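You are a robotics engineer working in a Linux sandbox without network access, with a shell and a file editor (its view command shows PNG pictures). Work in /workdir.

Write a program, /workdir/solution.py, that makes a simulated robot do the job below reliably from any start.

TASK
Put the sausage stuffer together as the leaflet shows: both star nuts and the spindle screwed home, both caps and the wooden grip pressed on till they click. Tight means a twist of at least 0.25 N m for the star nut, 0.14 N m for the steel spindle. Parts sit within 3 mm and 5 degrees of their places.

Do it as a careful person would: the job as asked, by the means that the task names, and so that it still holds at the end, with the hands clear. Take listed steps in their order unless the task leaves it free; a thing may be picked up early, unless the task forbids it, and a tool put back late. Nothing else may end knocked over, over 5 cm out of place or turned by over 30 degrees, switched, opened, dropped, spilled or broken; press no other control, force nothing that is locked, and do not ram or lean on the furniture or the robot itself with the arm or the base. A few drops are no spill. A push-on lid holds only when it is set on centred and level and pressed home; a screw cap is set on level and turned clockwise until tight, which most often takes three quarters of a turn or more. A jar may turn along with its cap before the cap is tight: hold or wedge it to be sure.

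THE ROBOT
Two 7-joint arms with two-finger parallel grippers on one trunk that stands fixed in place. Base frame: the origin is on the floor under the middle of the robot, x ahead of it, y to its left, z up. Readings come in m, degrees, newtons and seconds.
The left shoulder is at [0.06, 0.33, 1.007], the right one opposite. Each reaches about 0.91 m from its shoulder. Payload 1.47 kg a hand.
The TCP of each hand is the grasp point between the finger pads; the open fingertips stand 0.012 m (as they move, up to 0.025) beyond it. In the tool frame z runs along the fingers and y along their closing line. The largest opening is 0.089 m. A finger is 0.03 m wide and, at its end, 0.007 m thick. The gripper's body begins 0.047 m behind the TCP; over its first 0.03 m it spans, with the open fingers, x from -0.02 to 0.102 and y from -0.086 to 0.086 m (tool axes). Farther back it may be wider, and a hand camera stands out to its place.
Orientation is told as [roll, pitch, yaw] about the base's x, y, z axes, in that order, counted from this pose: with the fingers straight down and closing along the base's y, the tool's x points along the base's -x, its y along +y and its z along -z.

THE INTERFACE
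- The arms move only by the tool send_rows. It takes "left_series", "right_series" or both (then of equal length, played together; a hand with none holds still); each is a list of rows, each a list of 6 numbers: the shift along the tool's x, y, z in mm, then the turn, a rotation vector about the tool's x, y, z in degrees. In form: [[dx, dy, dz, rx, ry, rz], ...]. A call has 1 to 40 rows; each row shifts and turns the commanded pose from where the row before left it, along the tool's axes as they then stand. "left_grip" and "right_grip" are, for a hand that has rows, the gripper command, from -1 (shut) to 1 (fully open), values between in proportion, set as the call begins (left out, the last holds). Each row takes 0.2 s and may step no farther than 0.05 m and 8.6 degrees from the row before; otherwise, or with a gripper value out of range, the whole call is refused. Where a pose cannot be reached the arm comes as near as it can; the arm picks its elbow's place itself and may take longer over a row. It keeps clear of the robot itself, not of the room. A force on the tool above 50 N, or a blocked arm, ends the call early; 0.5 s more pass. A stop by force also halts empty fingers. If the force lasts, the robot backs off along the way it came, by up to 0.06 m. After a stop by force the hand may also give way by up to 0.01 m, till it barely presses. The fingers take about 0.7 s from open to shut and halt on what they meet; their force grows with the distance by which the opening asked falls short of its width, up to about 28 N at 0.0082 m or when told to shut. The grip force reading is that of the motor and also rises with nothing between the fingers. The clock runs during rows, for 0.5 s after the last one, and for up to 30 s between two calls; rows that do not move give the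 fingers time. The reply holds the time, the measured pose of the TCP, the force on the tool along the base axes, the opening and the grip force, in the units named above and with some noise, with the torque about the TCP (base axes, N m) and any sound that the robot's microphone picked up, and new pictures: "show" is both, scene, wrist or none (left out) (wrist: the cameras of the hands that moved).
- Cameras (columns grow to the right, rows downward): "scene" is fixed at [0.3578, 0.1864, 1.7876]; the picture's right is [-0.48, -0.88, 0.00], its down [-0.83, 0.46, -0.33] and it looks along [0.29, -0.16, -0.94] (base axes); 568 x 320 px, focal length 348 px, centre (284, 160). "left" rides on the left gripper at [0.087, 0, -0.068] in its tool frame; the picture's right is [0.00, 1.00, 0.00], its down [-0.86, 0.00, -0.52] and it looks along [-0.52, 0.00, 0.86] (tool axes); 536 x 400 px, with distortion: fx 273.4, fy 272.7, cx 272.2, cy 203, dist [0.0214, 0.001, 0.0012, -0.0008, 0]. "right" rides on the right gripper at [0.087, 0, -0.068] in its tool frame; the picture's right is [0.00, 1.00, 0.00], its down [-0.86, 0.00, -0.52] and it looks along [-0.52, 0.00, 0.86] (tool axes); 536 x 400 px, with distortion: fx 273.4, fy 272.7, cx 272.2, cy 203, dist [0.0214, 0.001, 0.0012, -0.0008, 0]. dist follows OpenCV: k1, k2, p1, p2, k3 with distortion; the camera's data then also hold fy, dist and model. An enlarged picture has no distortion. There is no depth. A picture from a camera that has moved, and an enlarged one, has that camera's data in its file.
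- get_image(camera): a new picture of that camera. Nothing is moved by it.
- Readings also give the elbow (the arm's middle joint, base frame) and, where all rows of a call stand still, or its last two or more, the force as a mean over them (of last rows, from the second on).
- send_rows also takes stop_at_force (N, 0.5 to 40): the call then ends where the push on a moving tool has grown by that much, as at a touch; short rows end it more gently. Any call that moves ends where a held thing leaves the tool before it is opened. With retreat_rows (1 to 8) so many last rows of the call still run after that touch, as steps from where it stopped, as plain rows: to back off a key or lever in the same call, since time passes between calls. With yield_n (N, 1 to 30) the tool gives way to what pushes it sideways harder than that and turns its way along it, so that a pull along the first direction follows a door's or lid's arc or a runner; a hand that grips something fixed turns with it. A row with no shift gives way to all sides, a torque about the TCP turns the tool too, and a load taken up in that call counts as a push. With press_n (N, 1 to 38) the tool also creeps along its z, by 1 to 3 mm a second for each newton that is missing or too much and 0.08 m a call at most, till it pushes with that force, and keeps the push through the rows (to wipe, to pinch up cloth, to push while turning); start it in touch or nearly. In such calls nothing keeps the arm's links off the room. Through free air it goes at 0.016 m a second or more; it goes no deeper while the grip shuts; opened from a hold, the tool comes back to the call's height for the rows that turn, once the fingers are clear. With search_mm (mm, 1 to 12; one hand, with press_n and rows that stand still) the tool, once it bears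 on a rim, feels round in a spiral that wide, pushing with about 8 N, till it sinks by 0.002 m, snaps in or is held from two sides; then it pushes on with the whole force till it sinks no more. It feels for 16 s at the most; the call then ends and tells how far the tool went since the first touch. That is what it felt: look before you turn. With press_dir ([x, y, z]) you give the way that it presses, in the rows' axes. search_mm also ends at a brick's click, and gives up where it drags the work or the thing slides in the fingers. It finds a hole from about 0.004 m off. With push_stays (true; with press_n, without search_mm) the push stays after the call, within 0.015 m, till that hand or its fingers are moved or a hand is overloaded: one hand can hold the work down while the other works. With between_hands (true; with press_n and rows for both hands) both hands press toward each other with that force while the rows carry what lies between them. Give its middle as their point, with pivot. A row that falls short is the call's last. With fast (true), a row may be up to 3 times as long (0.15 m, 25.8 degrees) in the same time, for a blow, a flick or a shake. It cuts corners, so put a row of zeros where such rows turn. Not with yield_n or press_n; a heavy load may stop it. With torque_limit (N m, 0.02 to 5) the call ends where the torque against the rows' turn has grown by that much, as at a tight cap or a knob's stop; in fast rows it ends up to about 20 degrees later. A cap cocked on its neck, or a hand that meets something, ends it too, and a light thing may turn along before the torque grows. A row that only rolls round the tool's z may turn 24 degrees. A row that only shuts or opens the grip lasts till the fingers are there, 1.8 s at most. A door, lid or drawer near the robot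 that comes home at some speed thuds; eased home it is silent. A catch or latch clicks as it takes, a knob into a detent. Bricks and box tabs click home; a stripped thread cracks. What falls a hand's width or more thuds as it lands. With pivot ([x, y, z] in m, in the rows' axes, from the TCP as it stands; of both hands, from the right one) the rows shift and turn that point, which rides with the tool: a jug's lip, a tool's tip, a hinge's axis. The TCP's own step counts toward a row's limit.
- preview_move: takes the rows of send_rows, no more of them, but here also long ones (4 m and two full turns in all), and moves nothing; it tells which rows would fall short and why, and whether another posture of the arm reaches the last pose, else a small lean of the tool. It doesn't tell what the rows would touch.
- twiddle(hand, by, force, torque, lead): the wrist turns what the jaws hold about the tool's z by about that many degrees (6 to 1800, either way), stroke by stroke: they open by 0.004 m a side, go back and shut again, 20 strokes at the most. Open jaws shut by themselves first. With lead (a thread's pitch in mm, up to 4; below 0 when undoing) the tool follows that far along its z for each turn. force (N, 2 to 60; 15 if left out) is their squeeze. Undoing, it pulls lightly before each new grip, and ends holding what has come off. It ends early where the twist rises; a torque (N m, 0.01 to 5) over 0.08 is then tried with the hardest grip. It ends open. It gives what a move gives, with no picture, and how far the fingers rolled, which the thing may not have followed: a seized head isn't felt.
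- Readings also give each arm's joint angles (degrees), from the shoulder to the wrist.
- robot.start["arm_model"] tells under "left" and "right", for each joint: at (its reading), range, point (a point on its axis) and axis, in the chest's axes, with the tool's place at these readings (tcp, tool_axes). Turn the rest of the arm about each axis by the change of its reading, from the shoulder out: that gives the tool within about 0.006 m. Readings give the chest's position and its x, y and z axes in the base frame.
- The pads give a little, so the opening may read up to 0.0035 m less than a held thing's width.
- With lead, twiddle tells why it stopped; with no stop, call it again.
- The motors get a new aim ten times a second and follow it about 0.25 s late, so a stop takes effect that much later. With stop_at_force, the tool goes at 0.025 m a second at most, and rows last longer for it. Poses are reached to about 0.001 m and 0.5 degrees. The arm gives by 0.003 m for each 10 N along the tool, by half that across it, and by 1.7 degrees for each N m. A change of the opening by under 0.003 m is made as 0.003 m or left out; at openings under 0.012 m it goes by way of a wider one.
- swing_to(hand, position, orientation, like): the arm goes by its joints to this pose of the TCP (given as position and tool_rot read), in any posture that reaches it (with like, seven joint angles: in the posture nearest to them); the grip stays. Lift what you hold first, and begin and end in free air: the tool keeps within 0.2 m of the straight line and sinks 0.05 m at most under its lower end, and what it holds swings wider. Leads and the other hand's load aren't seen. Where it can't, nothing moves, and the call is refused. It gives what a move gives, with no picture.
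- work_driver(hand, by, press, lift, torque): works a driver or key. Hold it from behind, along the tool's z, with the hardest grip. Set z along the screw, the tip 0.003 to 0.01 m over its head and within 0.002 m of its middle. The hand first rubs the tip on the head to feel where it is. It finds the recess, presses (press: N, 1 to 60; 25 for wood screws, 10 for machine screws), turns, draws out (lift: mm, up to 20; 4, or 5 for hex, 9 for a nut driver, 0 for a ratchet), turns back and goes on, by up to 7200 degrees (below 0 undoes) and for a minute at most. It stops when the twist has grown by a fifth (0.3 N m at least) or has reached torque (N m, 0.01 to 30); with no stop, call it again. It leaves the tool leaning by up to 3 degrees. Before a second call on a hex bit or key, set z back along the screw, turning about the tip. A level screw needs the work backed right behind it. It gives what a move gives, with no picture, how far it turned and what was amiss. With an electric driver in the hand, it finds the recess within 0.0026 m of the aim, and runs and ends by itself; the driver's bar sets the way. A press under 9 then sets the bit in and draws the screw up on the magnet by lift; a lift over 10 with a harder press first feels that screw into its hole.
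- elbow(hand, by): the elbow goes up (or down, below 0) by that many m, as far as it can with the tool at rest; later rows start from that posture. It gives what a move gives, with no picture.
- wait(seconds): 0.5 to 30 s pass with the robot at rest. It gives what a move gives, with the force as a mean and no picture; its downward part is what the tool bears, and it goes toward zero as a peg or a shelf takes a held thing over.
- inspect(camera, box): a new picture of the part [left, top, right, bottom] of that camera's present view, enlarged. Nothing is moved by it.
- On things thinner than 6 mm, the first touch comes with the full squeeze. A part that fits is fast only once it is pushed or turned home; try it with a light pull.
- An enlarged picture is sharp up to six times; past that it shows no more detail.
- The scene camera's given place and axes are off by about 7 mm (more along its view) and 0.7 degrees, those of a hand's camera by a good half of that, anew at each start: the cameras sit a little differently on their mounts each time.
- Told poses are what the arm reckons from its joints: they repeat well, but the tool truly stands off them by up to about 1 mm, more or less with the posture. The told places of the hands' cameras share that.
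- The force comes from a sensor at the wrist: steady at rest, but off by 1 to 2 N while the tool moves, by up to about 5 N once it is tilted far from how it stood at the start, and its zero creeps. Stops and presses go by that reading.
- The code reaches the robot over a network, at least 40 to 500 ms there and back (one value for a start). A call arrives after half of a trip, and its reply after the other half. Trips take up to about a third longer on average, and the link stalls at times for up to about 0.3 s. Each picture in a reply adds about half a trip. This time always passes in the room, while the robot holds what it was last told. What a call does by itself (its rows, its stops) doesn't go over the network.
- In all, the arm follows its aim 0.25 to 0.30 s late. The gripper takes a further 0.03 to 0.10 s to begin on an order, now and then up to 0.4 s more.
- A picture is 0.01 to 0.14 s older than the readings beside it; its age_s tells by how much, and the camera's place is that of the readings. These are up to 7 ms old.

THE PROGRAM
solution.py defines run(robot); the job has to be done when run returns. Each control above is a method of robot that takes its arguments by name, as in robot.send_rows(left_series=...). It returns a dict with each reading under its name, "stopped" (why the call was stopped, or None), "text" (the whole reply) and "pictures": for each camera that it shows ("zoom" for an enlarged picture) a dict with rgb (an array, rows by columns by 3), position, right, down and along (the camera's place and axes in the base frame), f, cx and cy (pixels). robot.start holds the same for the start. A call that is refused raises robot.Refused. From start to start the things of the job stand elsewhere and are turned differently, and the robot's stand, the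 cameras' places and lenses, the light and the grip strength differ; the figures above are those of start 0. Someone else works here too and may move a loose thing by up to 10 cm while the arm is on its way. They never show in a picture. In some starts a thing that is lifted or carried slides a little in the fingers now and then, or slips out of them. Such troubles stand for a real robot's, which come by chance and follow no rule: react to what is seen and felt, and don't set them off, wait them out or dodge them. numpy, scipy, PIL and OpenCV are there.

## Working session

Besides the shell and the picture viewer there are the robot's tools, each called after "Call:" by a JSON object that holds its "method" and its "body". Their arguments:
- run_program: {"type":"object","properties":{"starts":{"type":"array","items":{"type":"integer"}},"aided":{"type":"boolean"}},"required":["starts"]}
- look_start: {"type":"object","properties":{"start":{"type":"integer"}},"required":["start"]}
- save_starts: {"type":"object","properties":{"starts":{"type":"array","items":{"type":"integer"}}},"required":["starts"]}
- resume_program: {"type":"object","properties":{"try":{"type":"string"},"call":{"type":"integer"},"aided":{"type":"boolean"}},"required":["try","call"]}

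Start 0 reads:
clock: 0.0
left_position: [0.4483, 0.115, 0.994]
left_tool_rot: [0.0, -0.1, 0.0]
left_force: [0.0, 0.0, 0.0]
left_torque: [0.0, 0.0, 0.0]
left_gripper_width: 0.0888
left_grasp_force: 0.0
left_joint angles: [31.8, -5.9, -2.7, 119.0, -0.4, 66.8, -150.8]
left_elbow: [0.08, 0.321, 1.3041]
right_position: [0.4039, -0.2262, 1.0391]
right_tool_rot: [0.0, -0.1, 0.0]
right_force: [0.0, 0.0, 0.0]
right_torque: [0.0, 0.0, 0.0]
right_gripper_width: 0.0888
right_grasp_force: 0.0
right_joint angles: [77.4, -37.4, -45.8, 126.5, -26.2, 82.4, -138.2]
right_elbow: [0.0639, -0.484, 1.262]
chest position: [0.0001, 0.0, 1.007]
chest axes: [[1.0, 0.0, 0.0], [0.0, 1.0, 0.0], [0.0, 0.0, 1.0]]
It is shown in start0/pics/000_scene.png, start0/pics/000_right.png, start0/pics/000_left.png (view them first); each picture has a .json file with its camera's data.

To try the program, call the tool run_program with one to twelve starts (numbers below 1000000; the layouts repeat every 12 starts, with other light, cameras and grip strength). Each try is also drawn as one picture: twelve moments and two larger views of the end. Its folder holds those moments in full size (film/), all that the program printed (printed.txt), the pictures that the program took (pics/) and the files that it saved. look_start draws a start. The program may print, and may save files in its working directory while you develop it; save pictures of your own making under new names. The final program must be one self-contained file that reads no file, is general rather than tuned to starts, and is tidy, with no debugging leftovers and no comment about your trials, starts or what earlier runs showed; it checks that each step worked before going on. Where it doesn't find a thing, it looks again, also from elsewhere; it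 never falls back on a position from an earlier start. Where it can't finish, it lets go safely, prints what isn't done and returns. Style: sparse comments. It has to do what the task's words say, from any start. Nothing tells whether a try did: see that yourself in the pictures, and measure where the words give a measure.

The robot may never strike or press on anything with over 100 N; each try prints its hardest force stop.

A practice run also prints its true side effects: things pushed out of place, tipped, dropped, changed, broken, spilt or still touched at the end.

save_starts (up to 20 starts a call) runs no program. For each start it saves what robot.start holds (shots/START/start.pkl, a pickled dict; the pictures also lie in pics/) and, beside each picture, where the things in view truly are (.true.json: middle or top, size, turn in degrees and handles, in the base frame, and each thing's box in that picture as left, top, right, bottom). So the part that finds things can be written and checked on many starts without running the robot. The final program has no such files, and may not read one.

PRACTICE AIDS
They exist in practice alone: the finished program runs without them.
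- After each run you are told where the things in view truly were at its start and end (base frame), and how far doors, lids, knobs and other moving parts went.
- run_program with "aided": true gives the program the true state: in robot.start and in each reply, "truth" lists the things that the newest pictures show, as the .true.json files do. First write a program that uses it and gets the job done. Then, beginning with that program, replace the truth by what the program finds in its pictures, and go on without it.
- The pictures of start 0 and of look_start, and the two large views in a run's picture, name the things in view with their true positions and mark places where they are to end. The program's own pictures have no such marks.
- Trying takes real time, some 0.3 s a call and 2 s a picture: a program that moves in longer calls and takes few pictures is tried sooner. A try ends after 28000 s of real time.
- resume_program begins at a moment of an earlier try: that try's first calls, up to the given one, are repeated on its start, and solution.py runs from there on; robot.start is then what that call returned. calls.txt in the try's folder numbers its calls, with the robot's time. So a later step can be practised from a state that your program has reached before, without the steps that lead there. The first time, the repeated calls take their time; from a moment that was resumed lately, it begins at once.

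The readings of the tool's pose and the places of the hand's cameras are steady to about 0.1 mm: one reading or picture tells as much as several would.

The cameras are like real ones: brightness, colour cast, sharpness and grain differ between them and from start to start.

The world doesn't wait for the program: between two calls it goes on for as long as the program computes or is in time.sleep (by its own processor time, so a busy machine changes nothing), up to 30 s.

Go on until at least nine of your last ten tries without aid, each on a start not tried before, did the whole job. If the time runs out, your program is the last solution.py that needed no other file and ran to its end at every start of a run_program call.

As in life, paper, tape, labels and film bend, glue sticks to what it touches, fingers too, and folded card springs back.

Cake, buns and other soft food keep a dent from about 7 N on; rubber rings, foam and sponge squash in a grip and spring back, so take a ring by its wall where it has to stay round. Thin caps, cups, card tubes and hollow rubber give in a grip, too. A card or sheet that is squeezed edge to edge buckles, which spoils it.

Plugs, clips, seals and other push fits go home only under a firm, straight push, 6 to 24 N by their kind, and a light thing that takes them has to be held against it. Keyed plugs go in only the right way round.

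```bash
cd /workdir && ls -laR . | head -50 && cat start0/pics/*.json; nproc; free -g; python3 -c "import cv2, scipy, numpy; print(cv2.__version__, scipy.__version__, numpy.__version__)"
```

```text
.:
total 16
drwxr-xr-x  4 agent agent 4096 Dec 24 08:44 .
drwxr-xr-x 22 root  root  4096 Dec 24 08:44 ..
drwxr-xr-x  2 agent agent 4096 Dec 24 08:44 pics
drwxr-xr-x  3 agent agent 4096 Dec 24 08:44 start0

./pics:
total 8
drwxr-xr-x 2 agent agent 4096 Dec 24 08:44 .
drwxr-xr-x 4 agent agent 4096 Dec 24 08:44 ..

./start0:
total 12
drwxr-xr-x 3 agent agent 4096 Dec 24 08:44 .
drwxr-xr-x 4 agent agent 4096 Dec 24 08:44 ..
drwxr-xr-x 2 agent agent 4096 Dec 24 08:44 pics

./start0/pics:
total 888
drwxr-xr-x 2 agent agent   4096 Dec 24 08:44 .
drwxr-xr-x 3 agent agent   4096 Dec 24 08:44 ..
-rw-r--r-- 1 agent agent    268 Jan  1  1970 000_left.json
-rw-r--r-- 1 agent agent 324773 Jan  1  1970 000_left.png
-rw-r--r-- 1 agent agent    273 Jan  1  1970 000_right.json
-rw-r--r-- 1 agent agent 270155 Jan  1  1970 000_right.png
-rw-r--r-- 1 agent agent    198 Jan  1  1970 000_scene.json
-rw-r--r-- 1 agent agent 288259 Jan  1  1970 000_scene.png
{"position": [0.362, 0.115, 1.0616], "right": [-0.0004, 1.0, 0.001], "down": [0.8554, -0.0002, 0.518], "along": [0.518, 0.0011, -0.8554], "f": 273.4, "cx": 272.2, "cy": 203.0, "fy": 272.7, "dist": [0.0214, 0.001, 0.0012, -0.0008, 0], "model": "radial", "age_s": 0.024}{"position": [0.3177, -0.2252, 1.1073], "right": [0.0003, 1.0, 0.0003], "down": [0.8556, -0.0004, 0.5177], "along": [0.5177, 0.0001, -0.8556], "f": 273.4, "cx": 272.2, "cy": 203.0, "fy": 272.7, "dist": [0.0214, 0.001, 0.0012, -0.0008, 0], "model": "radial", "age_s": 0.036}{"position": [0.3578, 0.1864, 1.7876], "right": [-0.4841, -0.875, 0.0], "down": [-0.8266, 0.4573, -0.3281], "along":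 [0.2871, -0.1589, -0.9446], "f": 347.6, "cx": 284.0, "cy": 160.0, "age_s": 0.019}2
               total        used        free      shared  buff/cache   available
Mem:               3           0           3           0           0           3
Swap:              0           0           0
4.12.0 1.16.1 2.3.5
```

View /workdir/start0/pics/000_scene.png

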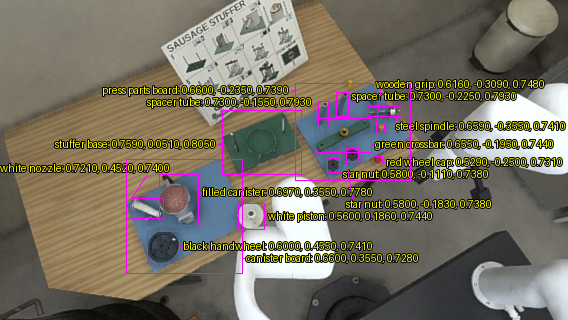

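View /workdir/start0/pics/000_right.png

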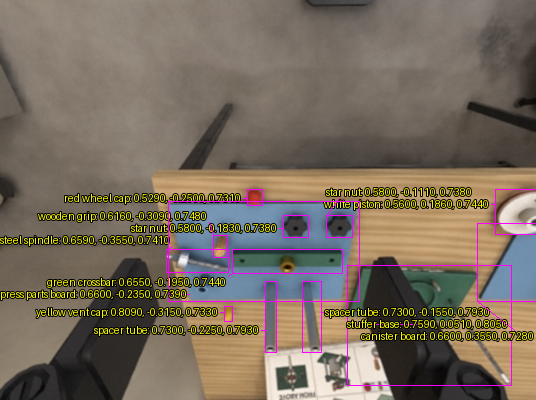

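View /workdir/start0/pics/000_left.png

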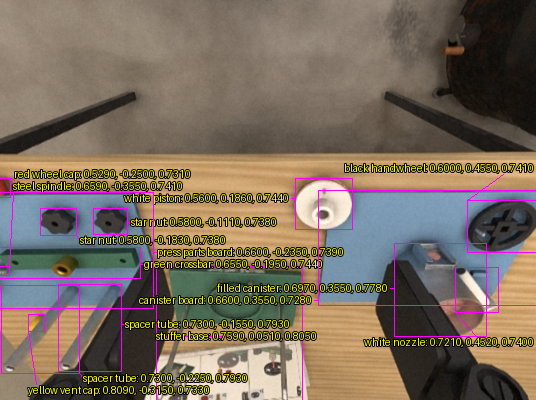

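Call:
{"method": "save_starts", "body": {"starts": [0,1,2,3,4,5,6,7,8,9,10,11]}}

```text
shots/0: start.pkl, pics/000_scene.true.json, pics/000_right.true.json, pics/000_left.true.json
shots/1: start.pkl, pics/000_scene.true.json, pics/000_right.true.json, pics/000_left.true.json
shots/2: start.pkl, pics/000_scene.true.json, pics/000_right.true.json, pics/000_left.true.json
shots/3: start.pkl, pics/000_scene.true.json, pics/000_right.true.json, pics/000_left.true.json
shots/4: start.pkl, pics/000_scene.true.json, pics/000_right.true.json, pics/000_left.true.json
shots/5: start.pkl, pics/000_scene.true.json, pics/000_right.true.json, pics/000_left.true.json
shots/6: start.pkl, pics/000_scene.true.json, pics/000_right.true.json, pics/000_left.true.json
shots/7: start.pkl, pics/000_scene.true.json, pics/000_right.true.json, pics/000_left.true.json
shots/8: start.pkl, pics/000_scene.true.json, pics/000_right.true.json, pics/000_left.true.json
shots/9: start.pkl, pics/000_scene.true.json, pics/000_right.true.json, pics/000_left.true.json
shots/10: start.pkl, pics/000_scene.true.json, pics/000_right.true.json, pics/000_left.true.json
shots/11: start.pkl, pics/000_scene.true.json, pics/000_right.true.json, pics/000_left.true.json
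```

Call:
{"method": "look_start", "body": {"start": 1}}

```text
clock: 0.0
left_position: [0.4356, 0.1559, 1.0634]
left_tool_rot: [0.0, 0.1, 0.0]
left_force: [0.0, 0.0, 0.0]
left_torque: [0.0, 0.0, 0.0]
left_gripper_width: 0.0889
left_grasp_force: 0.1
left_joint angles: [40.2, -13.0, -13.5, 114.3, -3.1, 78.4, -152.4]
left_elbow: [0.0559, 0.3498, 1.3041]
right_position: [0.4367, -0.1523, 1.044]
right_tool_rot: [0.0, 0.0, 0.0]
right_force: [0.0, 0.0, 0.0]
right_torque: [0.0, 0.0, 0.0]
right_gripper_width: 0.0889
right_grasp_force: 0.1
right_joint angles: [83.2, -20.2, -49.7, 116.6, -15.6, 77.2, -141.1]
right_elbow: [0.092, -0.4032, 1.2938]
chest position: [0.0, 0.0001, 1.007]
chest axes: [[1.0, 0.0, 0.0], [0.0, 1.0, 0.0], [0.0, 0.0, 1.0]]
pictures: runs/002_start1/pics/000_scene.png, runs/002_start1/pics/000_right.png, runs/002_start1/pics/000_left.png
```

```bash
cd /workdir && ls -R shots/0 runs; cat shots/0/pics/000_scene.true.json; python3 -c "
import pickle
d=pickle.load(open('shots/0/start.pkl','rb'))
for k,v in d.items():
    if k!='pictures': print(k, v)
for k,v in d['pictures'].items():
    print(k,{a:(b if a!='rgb' else b.shape) for a,b in v.items()})
"
```

```text
runs:
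002_start1

runs/002_start1:
pics

runs/002_start1/pics:
000_left.json
000_left.png
000_right.json
000_right.png
000_scene.json
000_scene.png

shots/0:
pics
start.pkl

shots/0/pics:
000_left.json
000_left.png
000_left.true.json
000_right.json
000_right.png
000_right.true.json
000_scene.json
000_scene.png
000_scene.true.json
{"time_s": 0.0, "things": [{"name": "stuffer base", "centre": [0.759, 0.051, 0.805], "size": [0.22, 0.136, 0.169], "yaw": -94.0, "tilt": 0, "foot_top_z": [0.72, 0.889], "box": [222, 110, 301, 174]}, {"name": "filled canister", "centre": [0.697, 0.355, 0.778], "size": [0.086, 0.136, 0.1], "yaw": -90.0, "tilt": 0, "foot_top_z": [0.728, 0.828], "box": [159, 174, 198, 225]}, {"name": "white nozzle", "centre": [0.721, 0.452, 0.74], "size": [0.034, 0.087, 0.034], "yaw": -51.0, "tilt": 6, "foot_top_z": [0.719, 0.762], "box": [131, 198, 163, 218]}, {"name": "white piston", "centre": [0.56, 0.186, 0.744], "size": [0.079, 0.079, 0.036], "yaw": -179.0, "tilt": 9, "foot_top_z": [0.72, 0.768], "box": [238, 203, 264, 229]}, {"name": "green crossbar", "centre": [0.655, -0.195, 0.744], "size": [0.194, 0.03, 0.032], "yaw": -90.0, "tilt": 0, "foot_top_z": [0.728, 0.76], "box": [315, 118, 371, 152]}, {"name": "spacer tube", "centre": [0.73, -0.155, 0.793], "size": [0.018, 0.018, 0.13], "yaw": -90.0, "tilt": 0, "foot_top_z": [0.728, 0.858], "box": [318, 101, 328, 125]}, {"name": "spacer tube", "centre": [0.73, -0.225, 0.793], "size": [0.018, 0.018, 0.13], "yaw": -90.0, "tilt": 0, "foot_top_z": [0.728, 0.858], "box": [336, 92, 348, 116]}, {"name": "black handwheel", "centre": [0.6, 0.455, 0.741], "size": [0.09, 0.09, 0.026], "yaw": -90.0, "tilt": 0, "foot_top_z": [0.728, 0.754], "box": [147, 231, 179, 263]}, {"name": "star nut", "centre": [0.58, -0.111, 0.738], "size": [0.04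, 0.04, 0.02], "yaw": -90.0, "tilt": 0, "foot_top_z": [0.728, 0.748], "box": [327, 158, 339, 172]}, {"name": "star nut", "centre": [0.58, -0.183, 0.738], "size": [0.04, 0.04, 0.02], "yaw": -90.0, "tilt": 0, "foot_top_z": [0.728, 0.748], "box": [346, 148, 358, 161]}, {"name": "yellow vent cap", "centre": [0.809, -0.315, 0.733], "size": [0.014, 0.014, 0.026], "yaw": 130.0, "tilt": 0, "foot_top_z": [0.72, 0.746]}, {"name": "steel spindle", "centre": [0.659, -0.355, 0.741], "size": [0.032, 0.032, 0.11], "yaw": -27.0, "tilt": 82, "foot_top_z": [0.714, 0.767], "box": [367, 106, 401, 116]}, {"name": "red wheel cap", "centre": [0.529, -0.25, 0.731], "size": [0.022, 0.022, 0.018], "yaw": 92.0, "tilt": 86, "foot_top_z": [0.716, 0.746], "box": [373, 156, 382, 163]}, {"name": "wooden grip", "centre": [0.616, -0.309, 0.748], "size": [0.021, 0.021, 0.04], "yaw": 1.0, "tilt": 0, "foot_top_z": [0.728, 0.768], "box": [376, 123, 384, 133]}, {"name": "press parts board", "centre": [0.66, -0.235, 0.739], "size": [0.31, 0.23, 0.038], "yaw": -90.0, "tilt": 0, "foot_top_z": [0.72, 0.758], "box": [295, 83, 410, 180]}, {"name": "canister board", "centre": [0.66, 0.355, 0.728], "size": [0.31, 0.23, 0.016], "yaw": -90.0, "tilt": 0, "foot_top_z": [0.72, 0.736], "box": [126, 159, 242, 273]}]}stopped None
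text clock: 0.0
left_position: [0.4483, 0.115, 0.994]
left_tool_rot: [0.0, -0.1, 0.0]
left_force: [0.0, 0.0, 0.0]
left_torque: [0.0, 0.0, 0.0]
left_gripper_width: 0.0888
left_grasp_force: 0.0
left_joint angles: [31.8, -5.9, -2.7, 119.0, -0.4, 66.8, -150.8]
left_elbow: [0.08, 0.321, 1.3041]
right_position: [0.4039, -0.2262, 1.0391]
right_tool_rot: [0.0, -0.1, 0.0]
right_force: [0.0, 0.0, 0.0]
right_torque: [0.0, 0.0, 0.0]
right_gripper_width: 0.0888
right_grasp_force: 0.0
right_joint angles: [77.4, -37.4, -45.8, 126.5, -26.2, 82.4, -138.2]
right_elbow: [0.0639, -0.484, 1.262]
chest position: [0.0001, 0.0, 1.007]
chest axes: [[1.0, 0.0, 0.0], [0.0, 1.0, 0.0], [0.0, 0.0, 1.0]]
clock 0.0
left_position [0.4483, 0.115, 0.994]
left_tool_rot [0.0, -0.1, 0.0]
left_force [0.0, 0.0, 0.0]
left_torque [0.0, 0.0, 0.0]
left_gripper_width 0.0888
left_grasp_force 0.0
left_joint angles [31.8, -5.9, -2.7, 119.0, -0.4, 66.8, -150.8]
left_elbow [0.08, 0.321, 1.3041]
right_position [0.4039, -0.2262, 1.0391]
right_tool_rot [0.0, -0.1, 0.0]
right_force [0.0, 0.0, 0.0]
right_torque [0.0, 0.0, 0.0]
right_gripper_width 0.0888
right_grasp_force 0.0
right_joint angles [77.4, -37.4, -45.8, 126.5, -26.2, 82.4, -138.2]
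right_elbow [0.0639, -0.484, 1.262]
chest position [0.0001, 0.0, 1.007]
chest axes [[1.0, 0.0, 0.0], [0.0, 1.0, 0.0], [0.0, 0.0, 1.0]]
arm_model {'left': {'at': [31.83, -5.91, -2.74, 119.01, -0.36, 66.84, -150.77], 'range': [[-175.0, 175.0], [-116.0, 118.0], [-175.0, 175.0], [-3.0, 181.0], [-175.0, 175.0], [-95.0, 178.0], [-175.0, 175.0]], 'point': [[0.06, 0.33, 0.0], [0.06, 0.33, 0.0], [0.0344, 0.3459, 0.2914], [0.08, 0.3205, 0.2968], [0.3817, 0.1522, 0.2337], [0.3817, 0.1522, 0.2337], [0.4481, 0.1151, 0.1368]], 'axis': [[0.0, 0.0, -1.0], [0.5275, 0.8496, 0.0], [0.0875, -0.0543, -0.9947], [0.4865, 0.8737, -0.0049], [-0.8027, 0.4492, 0.3923], [0.4887, 0.8725, 0.0009], [-0.0014, -0.0003, 1.0]], 'slides': [False, False, False, False, False, False, False], 'tcp': [0.4483, 0.1151, -0.013], 'tool_axes': [[-1.0, 0.0004, -0.0014], [0.0004, 1.0, 0.0003], [0.0014, 0.0003, -1.0]]}, 'right': {'at': [77.37, -37.45, -45.82, 126.45, -26.16, 82.44, -138.16], 'range': [[-175.0, 175.0], [-116.0, 118.0], [-175.0, 175.0], [-3.0, 181.0], [-175.0, 175.0], [-95.0, 178.0], [-175.0, 175.0]], 'point': [[0.06, -0.33, 0.0], [0.06, -0.33, 0.0], [0.0211, -0.5038, 0.2326], [0.0641, -0.4837, 0.2549], [0.3468, -0.2768, 0.2791], [0.3468, -0.2768, 0.2791], [0.4036, -0.2261, 0.1821]], 'axis': [[0.0, 0.0, 1.0], [-0.9758, 0.2186, 0.0], [-0.1329, -0.5933, 0.7939], [-0.5556, 0.7079, 0.436], [0.7391, 0.6607, -0.1308], [-0.6666, 0.7454, -0.0012], [0.0013, -0.0004, -1.0]], 'slides': [False, False, False, False, False, False, False], 'tcp': [0.4038, -0.2262, 0.0323], 'tool_axes': [[-1.0, 0.0007, -0.0013], [0.0007, 1.0, -0.0004], [0.0013, -0.0004, -1.0]]}}
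scene {'position': array([0.3578, 0.1864, 1.7876]), 'right': array([-0.4841, -0.875 ,  0.    ]), 'down': array([-0.8266,  0.4573, -0.3281]), 'along': array([ 0.2871, -0.1589, -0.9446]), 'f': 347.6, 'cx': 284.0, 'cy': 160.0, 'age_s': 0.019, 'rgb': (320, 568, 3)}
right {'position': array([ 0.3177, -0.2252,  1.1073]), 'right': array([3.e-04, 1.e+00, 3.e-04]), 'down': array([ 8.556e-01, -4.000e-04,  5.177e-01]), 'along': array([ 5.177e-01,  1.000e-04, -8.556e-01]), 'f': 273.4, 'cx': 272.2, 'cy': 203.0, 'fy': 272.7, 'dist': array([ 0.0214,  0.001 ,  0.0012, -0.0008,  0.    ]), 'model': 'radial', 'age_s': 0.036, 'rgb': (400, 536, 3)}
left {'position': array([0.362 , 0.115 , 1.0616]), 'right': array([-4.e-04,  1.e+00,  1.e-03]), 'down': array([ 8.554e-01, -2.000e-04,  5.180e-01]), 'along': array([ 0.518 ,  0.0011, -0.8554]), 'f': 273.4, 'cx': 272.2, 'cy': 203.0, 'fy': 272.7, 'dist': array([ 0.0214,  0.001 ,  0.0012, -0.0008,  0.    ]), 'model': 'radial', 'age_s': 0.024, 'rgb': (400, 536, 3)}
```

```bash
cd /workdir && mkdir -p v && python3 -c "
import pickle, cv2, numpy as np
ims=[]
for s in range(12):
    d=pickle.load(open(f'shots/{s}/start.pkl','rb'))
    ims.append(np.array(d['pictures']['scene']['rgb'])[:,:,::-1]); print(ims[-1].shape, d['pictures']['scene']['position'],d['pictures']['scene']['f'], np.array(d['pictures']['left']['rgb']).shape, d['pictures']['left']['f'])
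cv2.imwrite('v/scenes.png',np.vstack([np.hstack(ims[i*3:i*3+3]) for i in range(4)]))
"
```

```text
(320, 568, 3) [0.3578 0.1864 1.7876] 347.6 (400, 536, 3) 273.4
(320, 568, 3) [0.4039 0.0888 1.8121] 402.8 (400, 536, 3) 273.4
(320, 568, 3) [0.46   0.1682 1.8339] 432.6 (400, 536, 3) 273.4
(320, 568, 3) [0.4097 0.0422 2.0899] 439.6 (400, 536, 3) 273.4
(320, 568, 3) [0.2658 0.3245 2.1201] 439.6 (400, 536, 3) 273.4
(320, 568, 3) [ 0.4892 -0.0319  1.7657] 391.7 (400, 536, 3) 273.4
(320, 568, 3) [0.4051 0.552  2.0905] 419.2 (400, 536, 3) 273.4
(320, 568, 3) [0.4305 0.1715 1.8318] 360.3 (400, 536, 3) 273.4
(320, 568, 3) [0.4498 0.1463 1.8055] 329.0 (400, 536, 3) 273.4
(320, 568, 3) [0.4143 0.2814 1.7972] 377.1 (400, 536, 3) 273.4
(320, 568, 3) [0.5556 0.7906 1.5405] 297.4 (400, 536, 3) 273.4
(320, 568, 3) [0.272  0.3906 1.8362] 436.1 (400, 536, 3) 273.4
```

View /workdir/v/scenes.png

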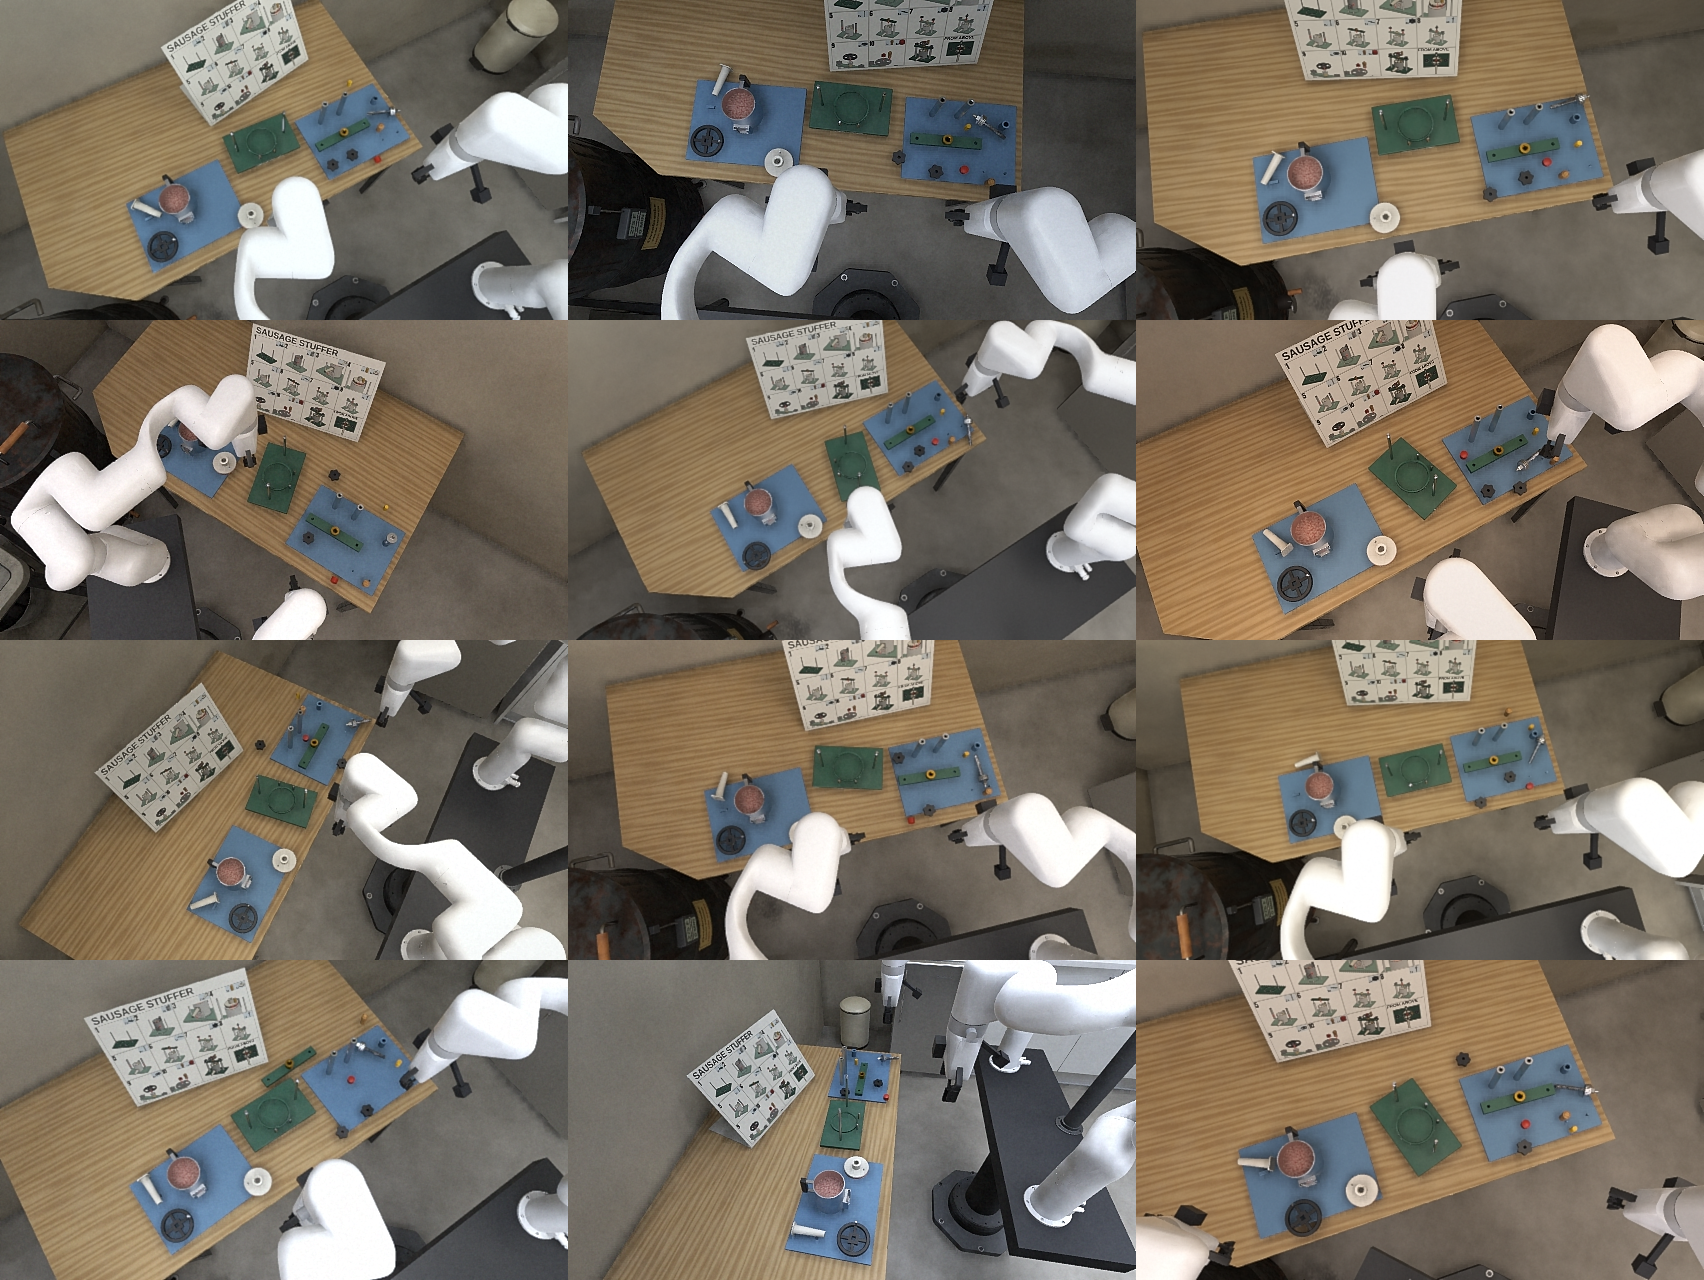

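```bash
cd /workdir && python3 -c "
import json
T={}
for s in range(12):
    seen={}
    for c in ['scene','left','right']:
        for t in json.load(open(f'shots/{s}/pics/000_{c}.true.json'))['things']:
            seen[(t['name'],tuple(t['centre']))]=t
    for k,t in seen.items(): T.setdefault(k[0],[]).append((s,t))
for n,l in T.items():
    print(n,l[0][1]['size'], [k for k in l[0][1]])
    for s,t in l: print('   ',s,t['centre'],t['yaw'],t['tilt'],t['foot_top_z'],t['size'] if t['size']!=l[0][1]['size'] else '')
"
```

```text
stuffer base [0.22, 0.136, 0.169] ['name', 'centre', 'size', 'yaw', 'tilt', 'foot_top_z', 'box']
    0 [0.759, 0.051, 0.805] -94.0 0 [0.72, 0.889] 
    1 [0.727, 0.121, 0.805] -91.0 0 [0.72, 0.889] 
    2 [0.781, 0.125, 0.805] -91.0 0 [0.72, 0.889] 
    3 [0.504, 0.512, 0.805] 59.0 0 [0.72, 0.889] 
    4 [0.659, 0.084, 0.805] 164.0 0 [0.72, 0.889] 
    5 [0.611, -0.394, 0.805] -27.0 0 [0.72, 0.889] 
    6 [0.659, 0.096, 0.805] 9.0 0 [0.72, 0.889] 
    7 [0.738, 0.11, 0.805] -105.0 0 [0.72, 0.889] 
    8 [0.688, 0.111, 0.805] -90.0 0 [0.72, 0.889] 
    9 [0.715, 0.11, 0.805] -90.0 0 [0.72, 0.889] 
    10 [0.687, 0.103, 0.805] -88.0 0 [0.72, 0.889] 
    11 [0.476, 0.501, 0.805] 62.0 0 [0.72, 0.889] 
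filled canister [0.086, 0.136, 0.1] ['name', 'centre', 'size', 'yaw', 'tilt', 'foot_top_z']
    0 [0.697, 0.355, 0.778] -90.0 0 [0.728, 0.828] 
    1 [0.697, 0.405, 0.778] -90.0 0 [0.728, 0.828] 
    2 [0.695, 0.412, 0.778] -90.0 0 [0.728, 0.828] 
    3 [0.277, 0.708, 0.778] -45.0 0 [0.728, 0.828] 
    4 [0.697, 0.405, 0.778] -90.0 0 [0.728, 0.828] 
    5 [0.815, -0.171, 0.778] -135.0 0 [0.728, 0.828] 
    6 [0.682, 0.399, 0.778] -88.0 0 [0.728, 0.828] 
    7 [0.692, 0.411, 0.778] -88.0 0 [0.728, 0.828] 
    8 [0.697, 0.405, 0.778] -90.0 0 [0.728, 0.828] 
    9 [0.696, 0.408, 0.778] -88.0 0 [0.728, 0.828] 
    10 [0.687, 0.402, 0.778] -91.0 0 [0.728, 0.828] 
    11 [0.277, 0.708, 0.778] -45.0 0 [0.728, 0.828] 
white nozzle [0.034, 0.087, 0.034] ['name', 'centre', 'size', 'yaw', 'tilt', 'foot_top_z']
    0 [0.721, 0.452, 0.74] -51.0 6 [0.719, 0.762] 
    1 [0.772, 0.49, 0.738] -105.0 1 [0.72, 0.755] 
    2 [0.73, 0.517, 0.74] -128.0 6 [0.719, 0.762] 
    3 [0.22, 0.799, 0.745] -45.0 0 [0.728, 0.762] 
    4 [0.72, 0.51, 0.745] -90.0 0 [0.728, 0.762] 
    5 [0.903, -0.12, 0.742] 67.0 17 [0.715, 0.769] 
    6 [0.713, 0.511, 0.74] 138.0 6 [0.719, 0.762] 
    7 [0.766, 0.508, 0.738] 68.0 10 [0.714, 0.762] 
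    8 [0.8, 0.451, 0.733] -173.0 6 [0.711, 0.754] 
    9 [0.715, 0.514, 0.745] -88.0 0 [0.728, 0.762] 
    10 [0.713, 0.506, 0.745] -91.0 0 [0.728, 0.762] 
    11 [0.216, 0.811, 0.74] -158.0 6 [0.719, 0.762] 
white piston [0.079, 0.079, 0.036] ['name', 'centre', 'size', 'yaw', 'tilt', 'foot_top_z', 'box']
    0 [0.56, 0.186, 0.744] -179.0 9 [0.72, 0.768] 
    1 [0.557, 0.302, 0.746] -2.0 0 [0.728, 0.764] 
    2 [0.55, 0.246, 0.744] 84.0 10 [0.719, 0.77] 
    3 [0.344, 0.599, 0.746] -63.0 0 [0.728, 0.764] 
    4 [0.555, 0.307, 0.746] 51.0 0 [0.728, 0.764] 
    5 [0.629, -0.172, 0.746] -36.0 0 [0.728, 0.764] 
    6 [0.553, 0.277, 0.746] 71.0 0 [0.728, 0.764] 
    7 [0.563, 0.294, 0.746] -167.0 0 [0.728, 0.764] 
    8 [0.553, 0.37, 0.746] 164.0 0 [0.728, 0.764] 
    9 [0.571, 0.259, 0.746] 68.0 0 [0.728, 0.764] 
    10 [0.617, 0.282, 0.746] 159.0 0 [0.728, 0.764] 
    11 [0.273, 0.544, 0.746] 88.0 0 [0.728, 0.764] 
green crossbar [0.194, 0.03, 0.032] ['name', 'centre', 'size', 'yaw', 'tilt', 'foot_top_z', 'box']
    0 [0.655, -0.195, 0.744] -90.0 0 [0.728, 0.76] 
    1 [0.655, -0.145, 0.744] -90.0 0 [0.728, 0.76] 
    2 [0.658, -0.142, 0.744] -89.0 0 [0.728, 0.76] 
    3 [0.636, 0.29, 0.744] -45.0 0 [0.728, 0.76] 
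    4 [0.655, -0.145, 0.744] -90.0 0 [0.728, 0.76] 
    5 [0.396, -0.53, 0.744] -135.0 0 [0.728, 0.76] 
    6 [0.655, -0.145, 0.744] -90.0 0 [0.728, 0.76] 
    7 [0.652, -0.132, 0.744] 86.0 0 [0.728, 0.76] 
    8 [0.655, -0.145, 0.744] -90.0 0 [0.728, 0.76] 
    9 [0.817, -0.018, 0.736] -88.0 0 [0.72, 0.752] 
    10 [0.655, -0.145, 0.744] -90.0 0 [0.728, 0.76] 
    11 [0.658, 0.297, 0.744] 133.0 0 [0.728, 0.76] 
spacer tube [0.018, 0.018, 0.13] ['name', 'centre', 'size', 'yaw', 'tilt', 'foot_top_z', 'box']
    0 [0.73, -0.155, 0.793] -90.0 0 [0.728, 0.858] 
    0 [0.73, -0.225, 0.793] -90.0 0 [0.728, 0.858] 
    1 [0.73, -0.105, 0.793] -90.0 0 [0.728, 0.858] 
    1 [0.73, -0.175, 0.793] -90.0 0 [0.728, 0.858] 
    2 [0.733, -0.102, 0.793] -89.0 0 [0.728, 0.858] 
    2 [0.734, -0.172, 0.793] -89.0 0 [0.728, 0.858] 
    3 [0.661, 0.371, 0.793] -45.0 0 [0.728, 0.858] 
    3 [0.711, 0.322, 0.793] -45.0 0 [0.728, 0.858] 
    4 [0.73, -0.105, 0.793] -90.0 0 [0.728, 0.858] 
    4 [0.73, -0.175, 0.793] -90.0 0 [0.728, 0.858] 
    5 [0.478, -0.555, 0.793] -135.0 0 [0.728, 0.858] 
    5 [0.428, -0.604, 0.793] -135.0 0 [0.728, 0.858] 
    6 [0.73, -0.105, 0.793] -90.0 0 [0.728, 0.858] 
    6 [0.73, -0.175, 0.793] -90.0 0 [0.728, 0.858] 
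    7 [0.73, -0.105, 0.793] -90.0 0 [0.728, 0.858] 
    7 [0.73, -0.175, 0.793] -90.0 0 [0.728, 0.858] 
    8 [0.73, -0.105, 0.793] -90.0 0 [0.728, 0.858] 
    8 [0.73, -0.175, 0.793] -90.0 0 [0.728, 0.858] 
    9 [0.731, -0.107, 0.793] -89.0 0 [0.728, 0.858] 
    9 [0.732, -0.177, 0.793] -89.0 0 [0.728, 0.858] 
    10 [0.73, -0.105, 0.793] -90.0 0 [0.728, 0.858] 
    10 [0.73, -0.175, 0.793] -90.0 0 [0.728, 0.858] 
    11 [0.661, 0.371, 0.793] -45.0 0 [0.728, 0.858] 
    11 [0.711, 0.322, 0.793] -45.0 0 [0.728, 0.858] 
black handwheel [0.09, 0.09, 0.026] ['name', 'centre', 'size', 'yaw', 'tilt', 'foot_top_z']
    0 [0.6, 0.455, 0.741] -90.0 0 [0.728, 0.754] 
    1 [0.6, 0.505, 0.741] -90.0 0 [0.728, 0.754] 
    2 [0.598, 0.512, 0.741] -90.0 0 [0.728, 0.754] 
    3 [0.138, 0.711, 0.741] -45.0 0 [0.728, 0.754] 
    4 [0.565, 0.498, 0.741] 92.0 0 [0.728, 0.754] 
    5 [0.817, -0.031, 0.741] -135.0 0 [0.728, 0.754] 
    6 [0.582, 0.496, 0.741] -88.0 0 [0.728, 0.754] 
    7 [0.592, 0.509, 0.741] -88.0 0 [0.728, 0.754] 
    8 [0.6, 0.505, 0.741] -90.0 0 [0.728, 0.754] 
    9 [0.595, 0.505, 0.741] -88.0 0 [0.728, 0.754] 
    10 [0.593, 0.504, 0.741] -91.0 0 [0.728, 0.754] 
    11 [0.151, 0.641, 0.741] 63.0 0 [0.728, 0.754] 
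star nut [0.04, 0.04, 0.02] ['name', 'centre', 'size', 'yaw', 'tilt', 'foot_top_z', 'box']
    0 [0.58, -0.111, 0.738] -90.0 0 [0.728, 0.748] 
    0 [0.58, -0.183, 0.738] -90.0 0 [0.728, 0.748] 
    1 [0.599, -0.02, 0.73] 175.0 3 [0.719, 0.742] 
    1 [0.567, -0.121, 0.738] -102.0 0 [0.728, 0.748] 
    2 [0.558, -0.03, 0.738] -69.0 0 [0.728, 0.748] 
    2 [0.583, -0.131, 0.738] -89.0 0 [0.728, 0.748] 
    3 [0.688, 0.474, 0.73] 53.0 0 [0.72, 0.74] 
    3 [0.552, 0.29, 0.738] -105.0 0 [0.728, 0.748] 
    4 [0.553, -0.069, 0.738] 55.0 0 [0.728, 0.748] 
    4 [0.58, -0.133, 0.738] -90.0 0 [0.728, 0.748] 
    5 [0.398, -0.409, 0.738] -110.0 0 [0.728, 0.748] 
    5 [0.312, -0.444, 0.73] 170.0 3 [0.719, 0.742] 
    6 [0.828, -0.058, 0.73] 142.0 0 [0.72, 0.74] 
    6 [0.535, -0.128, 0.73] -151.0 3 [0.719, 0.742] 
    7 [0.729, -0.051, 0.738] 84.0 0 [0.728, 0.748] 
    7 [0.546, -0.102, 0.738] -55.0 0 [0.728, 0.748] 
    8 [0.532, -0.074, 0.73] -72.0 3 [0.719, 0.742] 
    8 [0.591, -0.186, 0.738] -146.0 0 [0.728, 0.748] 
    9 [0.553, -0.025, 0.73] 67.0 3 [0.719, 0.742] 
    9 [0.563, -0.124, 0.738] 5.0 0 [0.728, 0.748] 
    10 [0.585, -0.12, 0.738] 168.0 0 [0.728, 0.748] 
    10 [0.709, -0.048, 0.738] -176.0 0 [0.728, 0.748] 
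    11 [0.692, 0.468, 0.73] 106.0 0 [0.72, 0.74] 
    11 [0.547, 0.232, 0.738] 148.0 0 [0.728, 0.748] 
yellow vent cap [0.014, 0.014, 0.026] ['name', 'centre', 'size', 'yaw', 'tilt', 'foot_top_z', 'box']
    0 [0.809, -0.315, 0.733] 130.0 0 [0.72, 0.746] 
    1 [0.698, -0.201, 0.741] -104.0 0 [0.728, 0.754] 
    2 [0.647, -0.288, 0.741] -84.0 0 [0.728, 0.754] 
    3 [0.82, 0.329, 0.733] 43.0 0 [0.72, 0.746] 
    4 [0.655, -0.28, 0.741] 102.0 0 [0.728, 0.754] 
    5 [0.304, -0.627, 0.741] -127.0 0 [0.728, 0.754] 
    6 [0.804, -0.31, 0.733] -88.0 0 [0.72, 0.746] 
    7 [0.693, -0.262, 0.741] -19.0 0 [0.728, 0.754] 
    8 [0.738, -0.299, 0.741] 66.0 0 [0.728, 0.754] 
    9 [0.631, -0.3, 0.741] -61.0 0 [0.728, 0.754] 
    10 [0.692, -0.242, 0.741] 149.0 0 [0.728, 0.754] 
    11 [0.645, 0.14, 0.741] 42.0 0 [0.728, 0.754] 
steel spindle [0.032, 0.032, 0.11] ['name', 'centre', 'size', 'yaw', 'tilt', 'foot_top_z', 'box']
    0 [0.659, -0.355, 0.741] -27.0 82 [0.714, 0.767] 
    1 [0.705, -0.26, 0.741] 147.0 82 [0.714, 0.767] 
    2 [0.765, -0.297, 0.741] 5.0 82 [0.718, 0.765] 
    3 [0.785, 0.219, 0.783] -45.0 0 [0.728, 0.838] 
    4 [0.555, -0.32, 0.738] 67.0 76 [0.706, 0.77] 
    5 [0.304, -0.533, 0.741] 144.0 82 [0.714, 0.767] 
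    6 [0.551, -0.307, 0.738] 135.0 76 [0.706, 0.77] 
    7 [0.632, -0.293, 0.741] -94.0 82 [0.714, 0.767] 
    8 [0.664, -0.298, 0.741] 48.0 82 [0.714, 0.767] 
    9 [0.717, -0.253, 0.741] 120.0 82 [0.714, 0.767] 
    10 [0.555, -0.294, 0.738] 117.0 76 [0.706, 0.77] 
    11 [0.748, 0.173, 0.741] 16.0 82 [0.718, 0.764] 
red wheel cap [0.022, 0.022, 0.018] ['name', 'centre', 'size', 'yaw', 'tilt', 'foot_top_z', 'box']
    0 [0.529, -0.25, 0.731] 92.0 86 [0.716, 0.746] 
    1 [0.58, -0.198, 0.737] -90.0 0 [0.728, 0.746] 
    2 [0.615, -0.197, 0.737] 116.0 0 [0.728, 0.746] 
    3 [0.597, 0.146, 0.731] 127.0 86 [0.716, 0.746] 
    4 [0.58, -0.198, 0.737] -90.0 0 [0.728, 0.746] 
    5 [0.487, -0.498, 0.737] 67.0 0 [0.728, 0.746] 
    6 [0.695, -0.158, 0.737] 97.0 0 [0.728, 0.746] 
    7 [0.527, -0.042, 0.731] -89.0 86 [0.716, 0.746] 
    8 [0.548, -0.242, 0.737] 10.0 0 [0.728, 0.746] 
    9 [0.671, -0.147, 0.737] 81.0 0 [0.728, 0.746] 
    10 [0.547, -0.049, 0.737] -32.0 0 [0.728, 0.746] 
    11 [0.605, 0.252, 0.737] 126.0 0 [0.728, 0.746] 
wooden grip [0.021, 0.021, 0.04] ['name', 'centre', 'size', 'yaw', 'tilt', 'foot_top_z', 'box']
    0 [0.616, -0.309, 0.748] 1.0 0 [0.728, 0.768] 
    1 [0.55, -0.264, 0.748] -117.0 0 [0.728, 0.768] 
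    2 [0.572, -0.227, 0.748] -3.0 0 [0.728, 0.768] 
    3 [0.684, 0.114, 0.748] -1.0 0 [0.728, 0.768] 
    4 [0.552, -0.242, 0.748] -39.0 0 [0.728, 0.768] 
    5 [0.237, -0.549, 0.748] 0.0 0 [0.728, 0.768] 
    6 [0.754, -0.251, 0.748] 103.0 0 [0.728, 0.768] 
    7 [0.561, -0.29, 0.748] -106.0 0 [0.728, 0.768] 
    8 [0.808, -0.238, 0.74] -10.0 0 [0.72, 0.76] 
    9 [0.815, -0.308, 0.74] -3.0 0 [0.72, 0.76] 
    10 [0.761, -0.26, 0.748] 133.0 0 [0.728, 0.768] 
    11 [0.665, 0.174, 0.748] -43.0 0 [0.728, 0.768] 
press parts board [0.31, 0.23, 0.038] ['name', 'centre', 'size', 'yaw', 'tilt', 'foot_top_z', 'box']
    0 [0.66, -0.235, 0.739] -90.0 0 [0.72, 0.758] 
    1 [0.66, -0.185, 0.739] -90.0 0 [0.72, 0.758] 
    2 [0.664, -0.182, 0.739] -89.0 0 [0.72, 0.758] 
    3 [0.668, 0.265, 0.739] -45.0 0 [0.72, 0.758] 
    4 [0.66, -0.185, 0.739] -90.0 0 [0.72, 0.758] 
    5 [0.371, -0.562, 0.739] -135.0 0 [0.72, 0.758] 
    6 [0.66, -0.185, 0.739] -90.0 0 [0.72, 0.758] 
    7 [0.66, -0.185, 0.739] -90.0 0 [0.72, 0.758] 
    8 [0.66, -0.185, 0.739] -90.0 0 [0.72, 0.758] 
    9 [0.662, -0.188, 0.739] -89.0 0 [0.72, 0.758] 
    10 [0.66, -0.185, 0.739] -90.0 0 [0.72, 0.758] 
    11 [0.668, 0.265, 0.739] -45.0 0 [0.72, 0.758] 
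canister board [0.31, 0.23, 0.016] ['name', 'centre', 'size', 'yaw', 'tilt', 'foot_top_z', 'box']
    0 [0.66, 0.355, 0.728] -90.0 0 [0.72, 0.736] 
    2 [0.658, 0.412, 0.728] -90.0 0 [0.72, 0.736] 
    3 [0.251, 0.682, 0.728] -45.0 0 [0.72, 0.736] 
    4 [0.66, 0.405, 0.728] -90.0 0 [0.72, 0.736] 
    5 [0.788, -0.145, 0.728] -135.0 0 [0.72, 0.736] 
    7 [0.655, 0.41, 0.728] -88.0 0 [0.72, 0.736] 
    8 [0.66, 0.405, 0.728] -90.0 0 [0.72, 0.736] 
    11 [0.251, 0.682, 0.728] -45.0 0 [0.72, 0.736] 
```

```bash
cd /workdir && cat > solution.py <<'E'
import numpy as np, cv2
def run(robot):
    def z(name,cam,box):
        r=robot.inspect(camera=cam,box=box)
        p=r['pictures']['zoom']
        print(name,{k:(v if k!='rgb' else v.shape) for k,v in p.items()})
        print(r['text'][:300])
        cv2.imwrite(name+'.png',p['rgb'][:,:,::-1])
    z('leaf','scene',[80,0,275,150])
    i=0
    for y in (10,45,80):
        for x in (85,130,175,215):
            i+=1
            z(f'leaf{i}','scene',[x,y,x+70,y+65])
    z('base','scene',[225,110,325,200])
    z('can','scene',[125,165,275,295])
    z('press','scene',[295,50,425,180])
    print([k for k in dir(robot) if not k.startswith('_')])
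E
```

```text
(no output)
```

Call:
{"method": "run_program", "body": {"starts": [9], "aided": true}}

```text
start 9: the program ran to its end; ended at 2 s after 16 calls; force stops 0; side effects: none; picture: runs/003_start9/film.png
truly, at the start (base frame, m): stuffer base middle [0.715, 0.11, 0.805], turned -90.0 degrees; filled canister middle [0.696, 0.408, 0.778], turned -88.0 degrees; white nozzle middle [0.715, 0.514, 0.745], turned -88.0 degrees; white piston middle [0.571, 0.259, 0.746], turned 68.0 degrees; green crossbar middle [0.817, -0.018, 0.736], turned -88.0 degrees; spacer tube middle [0.731, -0.107, 0.793], turned -89.0 degrees; spacer tube middle [0.732, -0.177, 0.793], turned -89.0 degrees; black handwheel middle [0.595, 0.505, 0.741], turned -88.0 degrees; star nut middle [0.553, -0.025, 0.73], turned 67.0 degrees; star nut middle [0.563, -0.124, 0.738], turned 5.0 degrees; yellow vent cap middle [0.631, -0.3, 0.741], turned -61.0 degrees; steel spindle middle [0.717, -0.253, 0.741], turned 120.0 degrees; red wheel cap middle [0.671, -0.147, 0.737], turned 81.0 degrees; wooden grip middle [0.815, -0.308, 0.74], turned -3.0 degrees; press parts board middle [0.662, -0.188, 0.739], turned -89.0 degrees
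truly, at the end (base frame, m): stuffer base middle [0.715, 0.11, 0.805], turned -90.0 degrees; filled canister middle [0.696, 0.408, 0.778], turned -88.0 degrees; white nozzle middle [0.715, 0.514, 0.745], turned -88.0 degrees; white piston middle [0.571, 0.259, 0.746], turned 68.0 degrees; green crossbar middle [0.817, -0.018, 0.736], turned -88.0 degrees; spacer tube middle [0.731, -0.107, 0.793], turned -89.0 degrees; spacer tube middle [0.732, -0.177, 0.793], turned -89.0 degrees; black handwheel middle [0.595, 0.505, 0.741], turned -88.0 degrees; star nut middle [0.553, -0.025, 0.73], turned 67.0 degrees; star nut middle [0.563, -0.124, 0.738], turned 5.0 degrees; yellow vent cap middle [0.631, -0.3, 0.741], turned -61.0 degrees; steel spindle middle [0.717, -0.253, 0.741], turned 120.0 degrees; red wheel cap middle [0.671, -0.147, 0.737], turned 81.0 degrees; wooden grip middle [0.815, -0.308, 0.74], turned -3.0 degrees; press parts board middle [0.662, -0.188, 0.739], turned -89.0 degrees
f its own
leaf8 {'position': array([0.4143, 0.2814, 1.7972]), 'right': array([-0.5716, -0.8205,  0.    ]), 'down': array([-0.785 ,  0.5468, -0.2913]), 'along': array([ 0.239 , -0.1665, -0.9566]), 'f': 1856.7, 'cx': 451.4, 'cy': 566.2, 'age_s': 0.045, 'rgb': (320, 568, 3)}
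4.92 times; it has an f, cx and cy of its own
leaf9 {'position': array([0.4143, 0.2814, 1.7972]), 'right': array([-0.5716, -0.8205,  0.    ]), 'down': array([-0.785 ,  0.5468, -0.2913]), 'along': array([ 0.239 , -0.1665, -0.9566]), 'f': 1856.7, 'cx': 1091.4, 'cy': 393.8, 'age_s': 0.072, 'rgb': (320, 568, 3)}
4.92 times; it has an f, cx and cy of its own
leaf10 {'position': array([0.4143, 0.2814, 1.7972]), 'right': array([-0.5716, -0.8205,  0.    ]), 'down': array([-0.785 ,  0.5468, -0.2913]), 'along': array([ 0.239 , -0.1665, -0.9566]), 'f': 1856.7, 'cx': 869.8, 'cy': 393.8, 'age_s': 0.068, 'rgb': (320, 568, 3)}
4.92 times; it has an f, cx and cy of its own
leaf11 {'position': array([0.4143, 0.2814, 1.7972]), 'right': array([-0.5716, -0.8205,  0.    ]), 'down': array([-0.785 ,  0.5468, -0.2913]), 'along': array([ 0.239 , -0.1665, -0.9566]), 'f': 1856.7, 'cx': 648.3, 'cy': 393.8, 'age_s': 0.084, 'rgb': (320, 568, 3)}
4.92 times; it has an f, cx and cy of its own
leaf12 {'position': array([0.4143, 0.2814, 1.7972]), 'right': array([-0.5716, -0.8205,  0.    ]), 'down': array([-0.785 ,  0.5468, -0.2913]), 'along': array([ 0.239 , -0.1665, -0.9566]), 'f': 1856.7, 'cx': 451.4, 'cy': 393.8, 'age_s': 0.09, 'rgb': (320, 568, 3)}
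4.92 times; it has an f, cx and cy of its own
base {'position': array([0.4143, 0.2814, 1.7972]), 'right': array([-0.5716, -0.8205,  0.    ]), 'down': array([-0.785 ,  0.5468, -0.2913]), 'along': array([ 0.239 , -0.1665, -0.9566]), 'f': 1341.0, 'cx': 316.0, 'cy': 177.8, 'age_s': 0.086, 'rgb': (320, 568, 3)}
3.56 times; it has an f, cx and cy of its own
can {'position': array([0.4143, 0.2814, 1.7972]), 'right': array([-0.5716, -0.8205,  0.    ]), 'down': array([-0.785 ,  0.5468, -0.2913]), 'along': array([ 0.239 , -0.1665, -0.9566]), 'f': 928.4, 'cx': 490.8, 'cy': -12.3, 'age_s': 0.103, 'rgb': (320, 568, 3)}
2.46 times; it has an f, cx and cy of its own
press {'position': array([0.4143, 0.2814, 1.7972]), 'right': array([-0.5716, -0.8205,  0.    ]), 'down': array([-0.785 ,  0.5468, -0.2913]), 'along': array([ 0.239 , -0.1665, -0.9566]), 'f': 928.4, 'cx': 96.9, 'cy': 270.8, 'age_s': 0.109, 'rgb': (320, 568, 3)}
2.46 times; it has an f, cx and cy of its own
['Refused', 'start']
```

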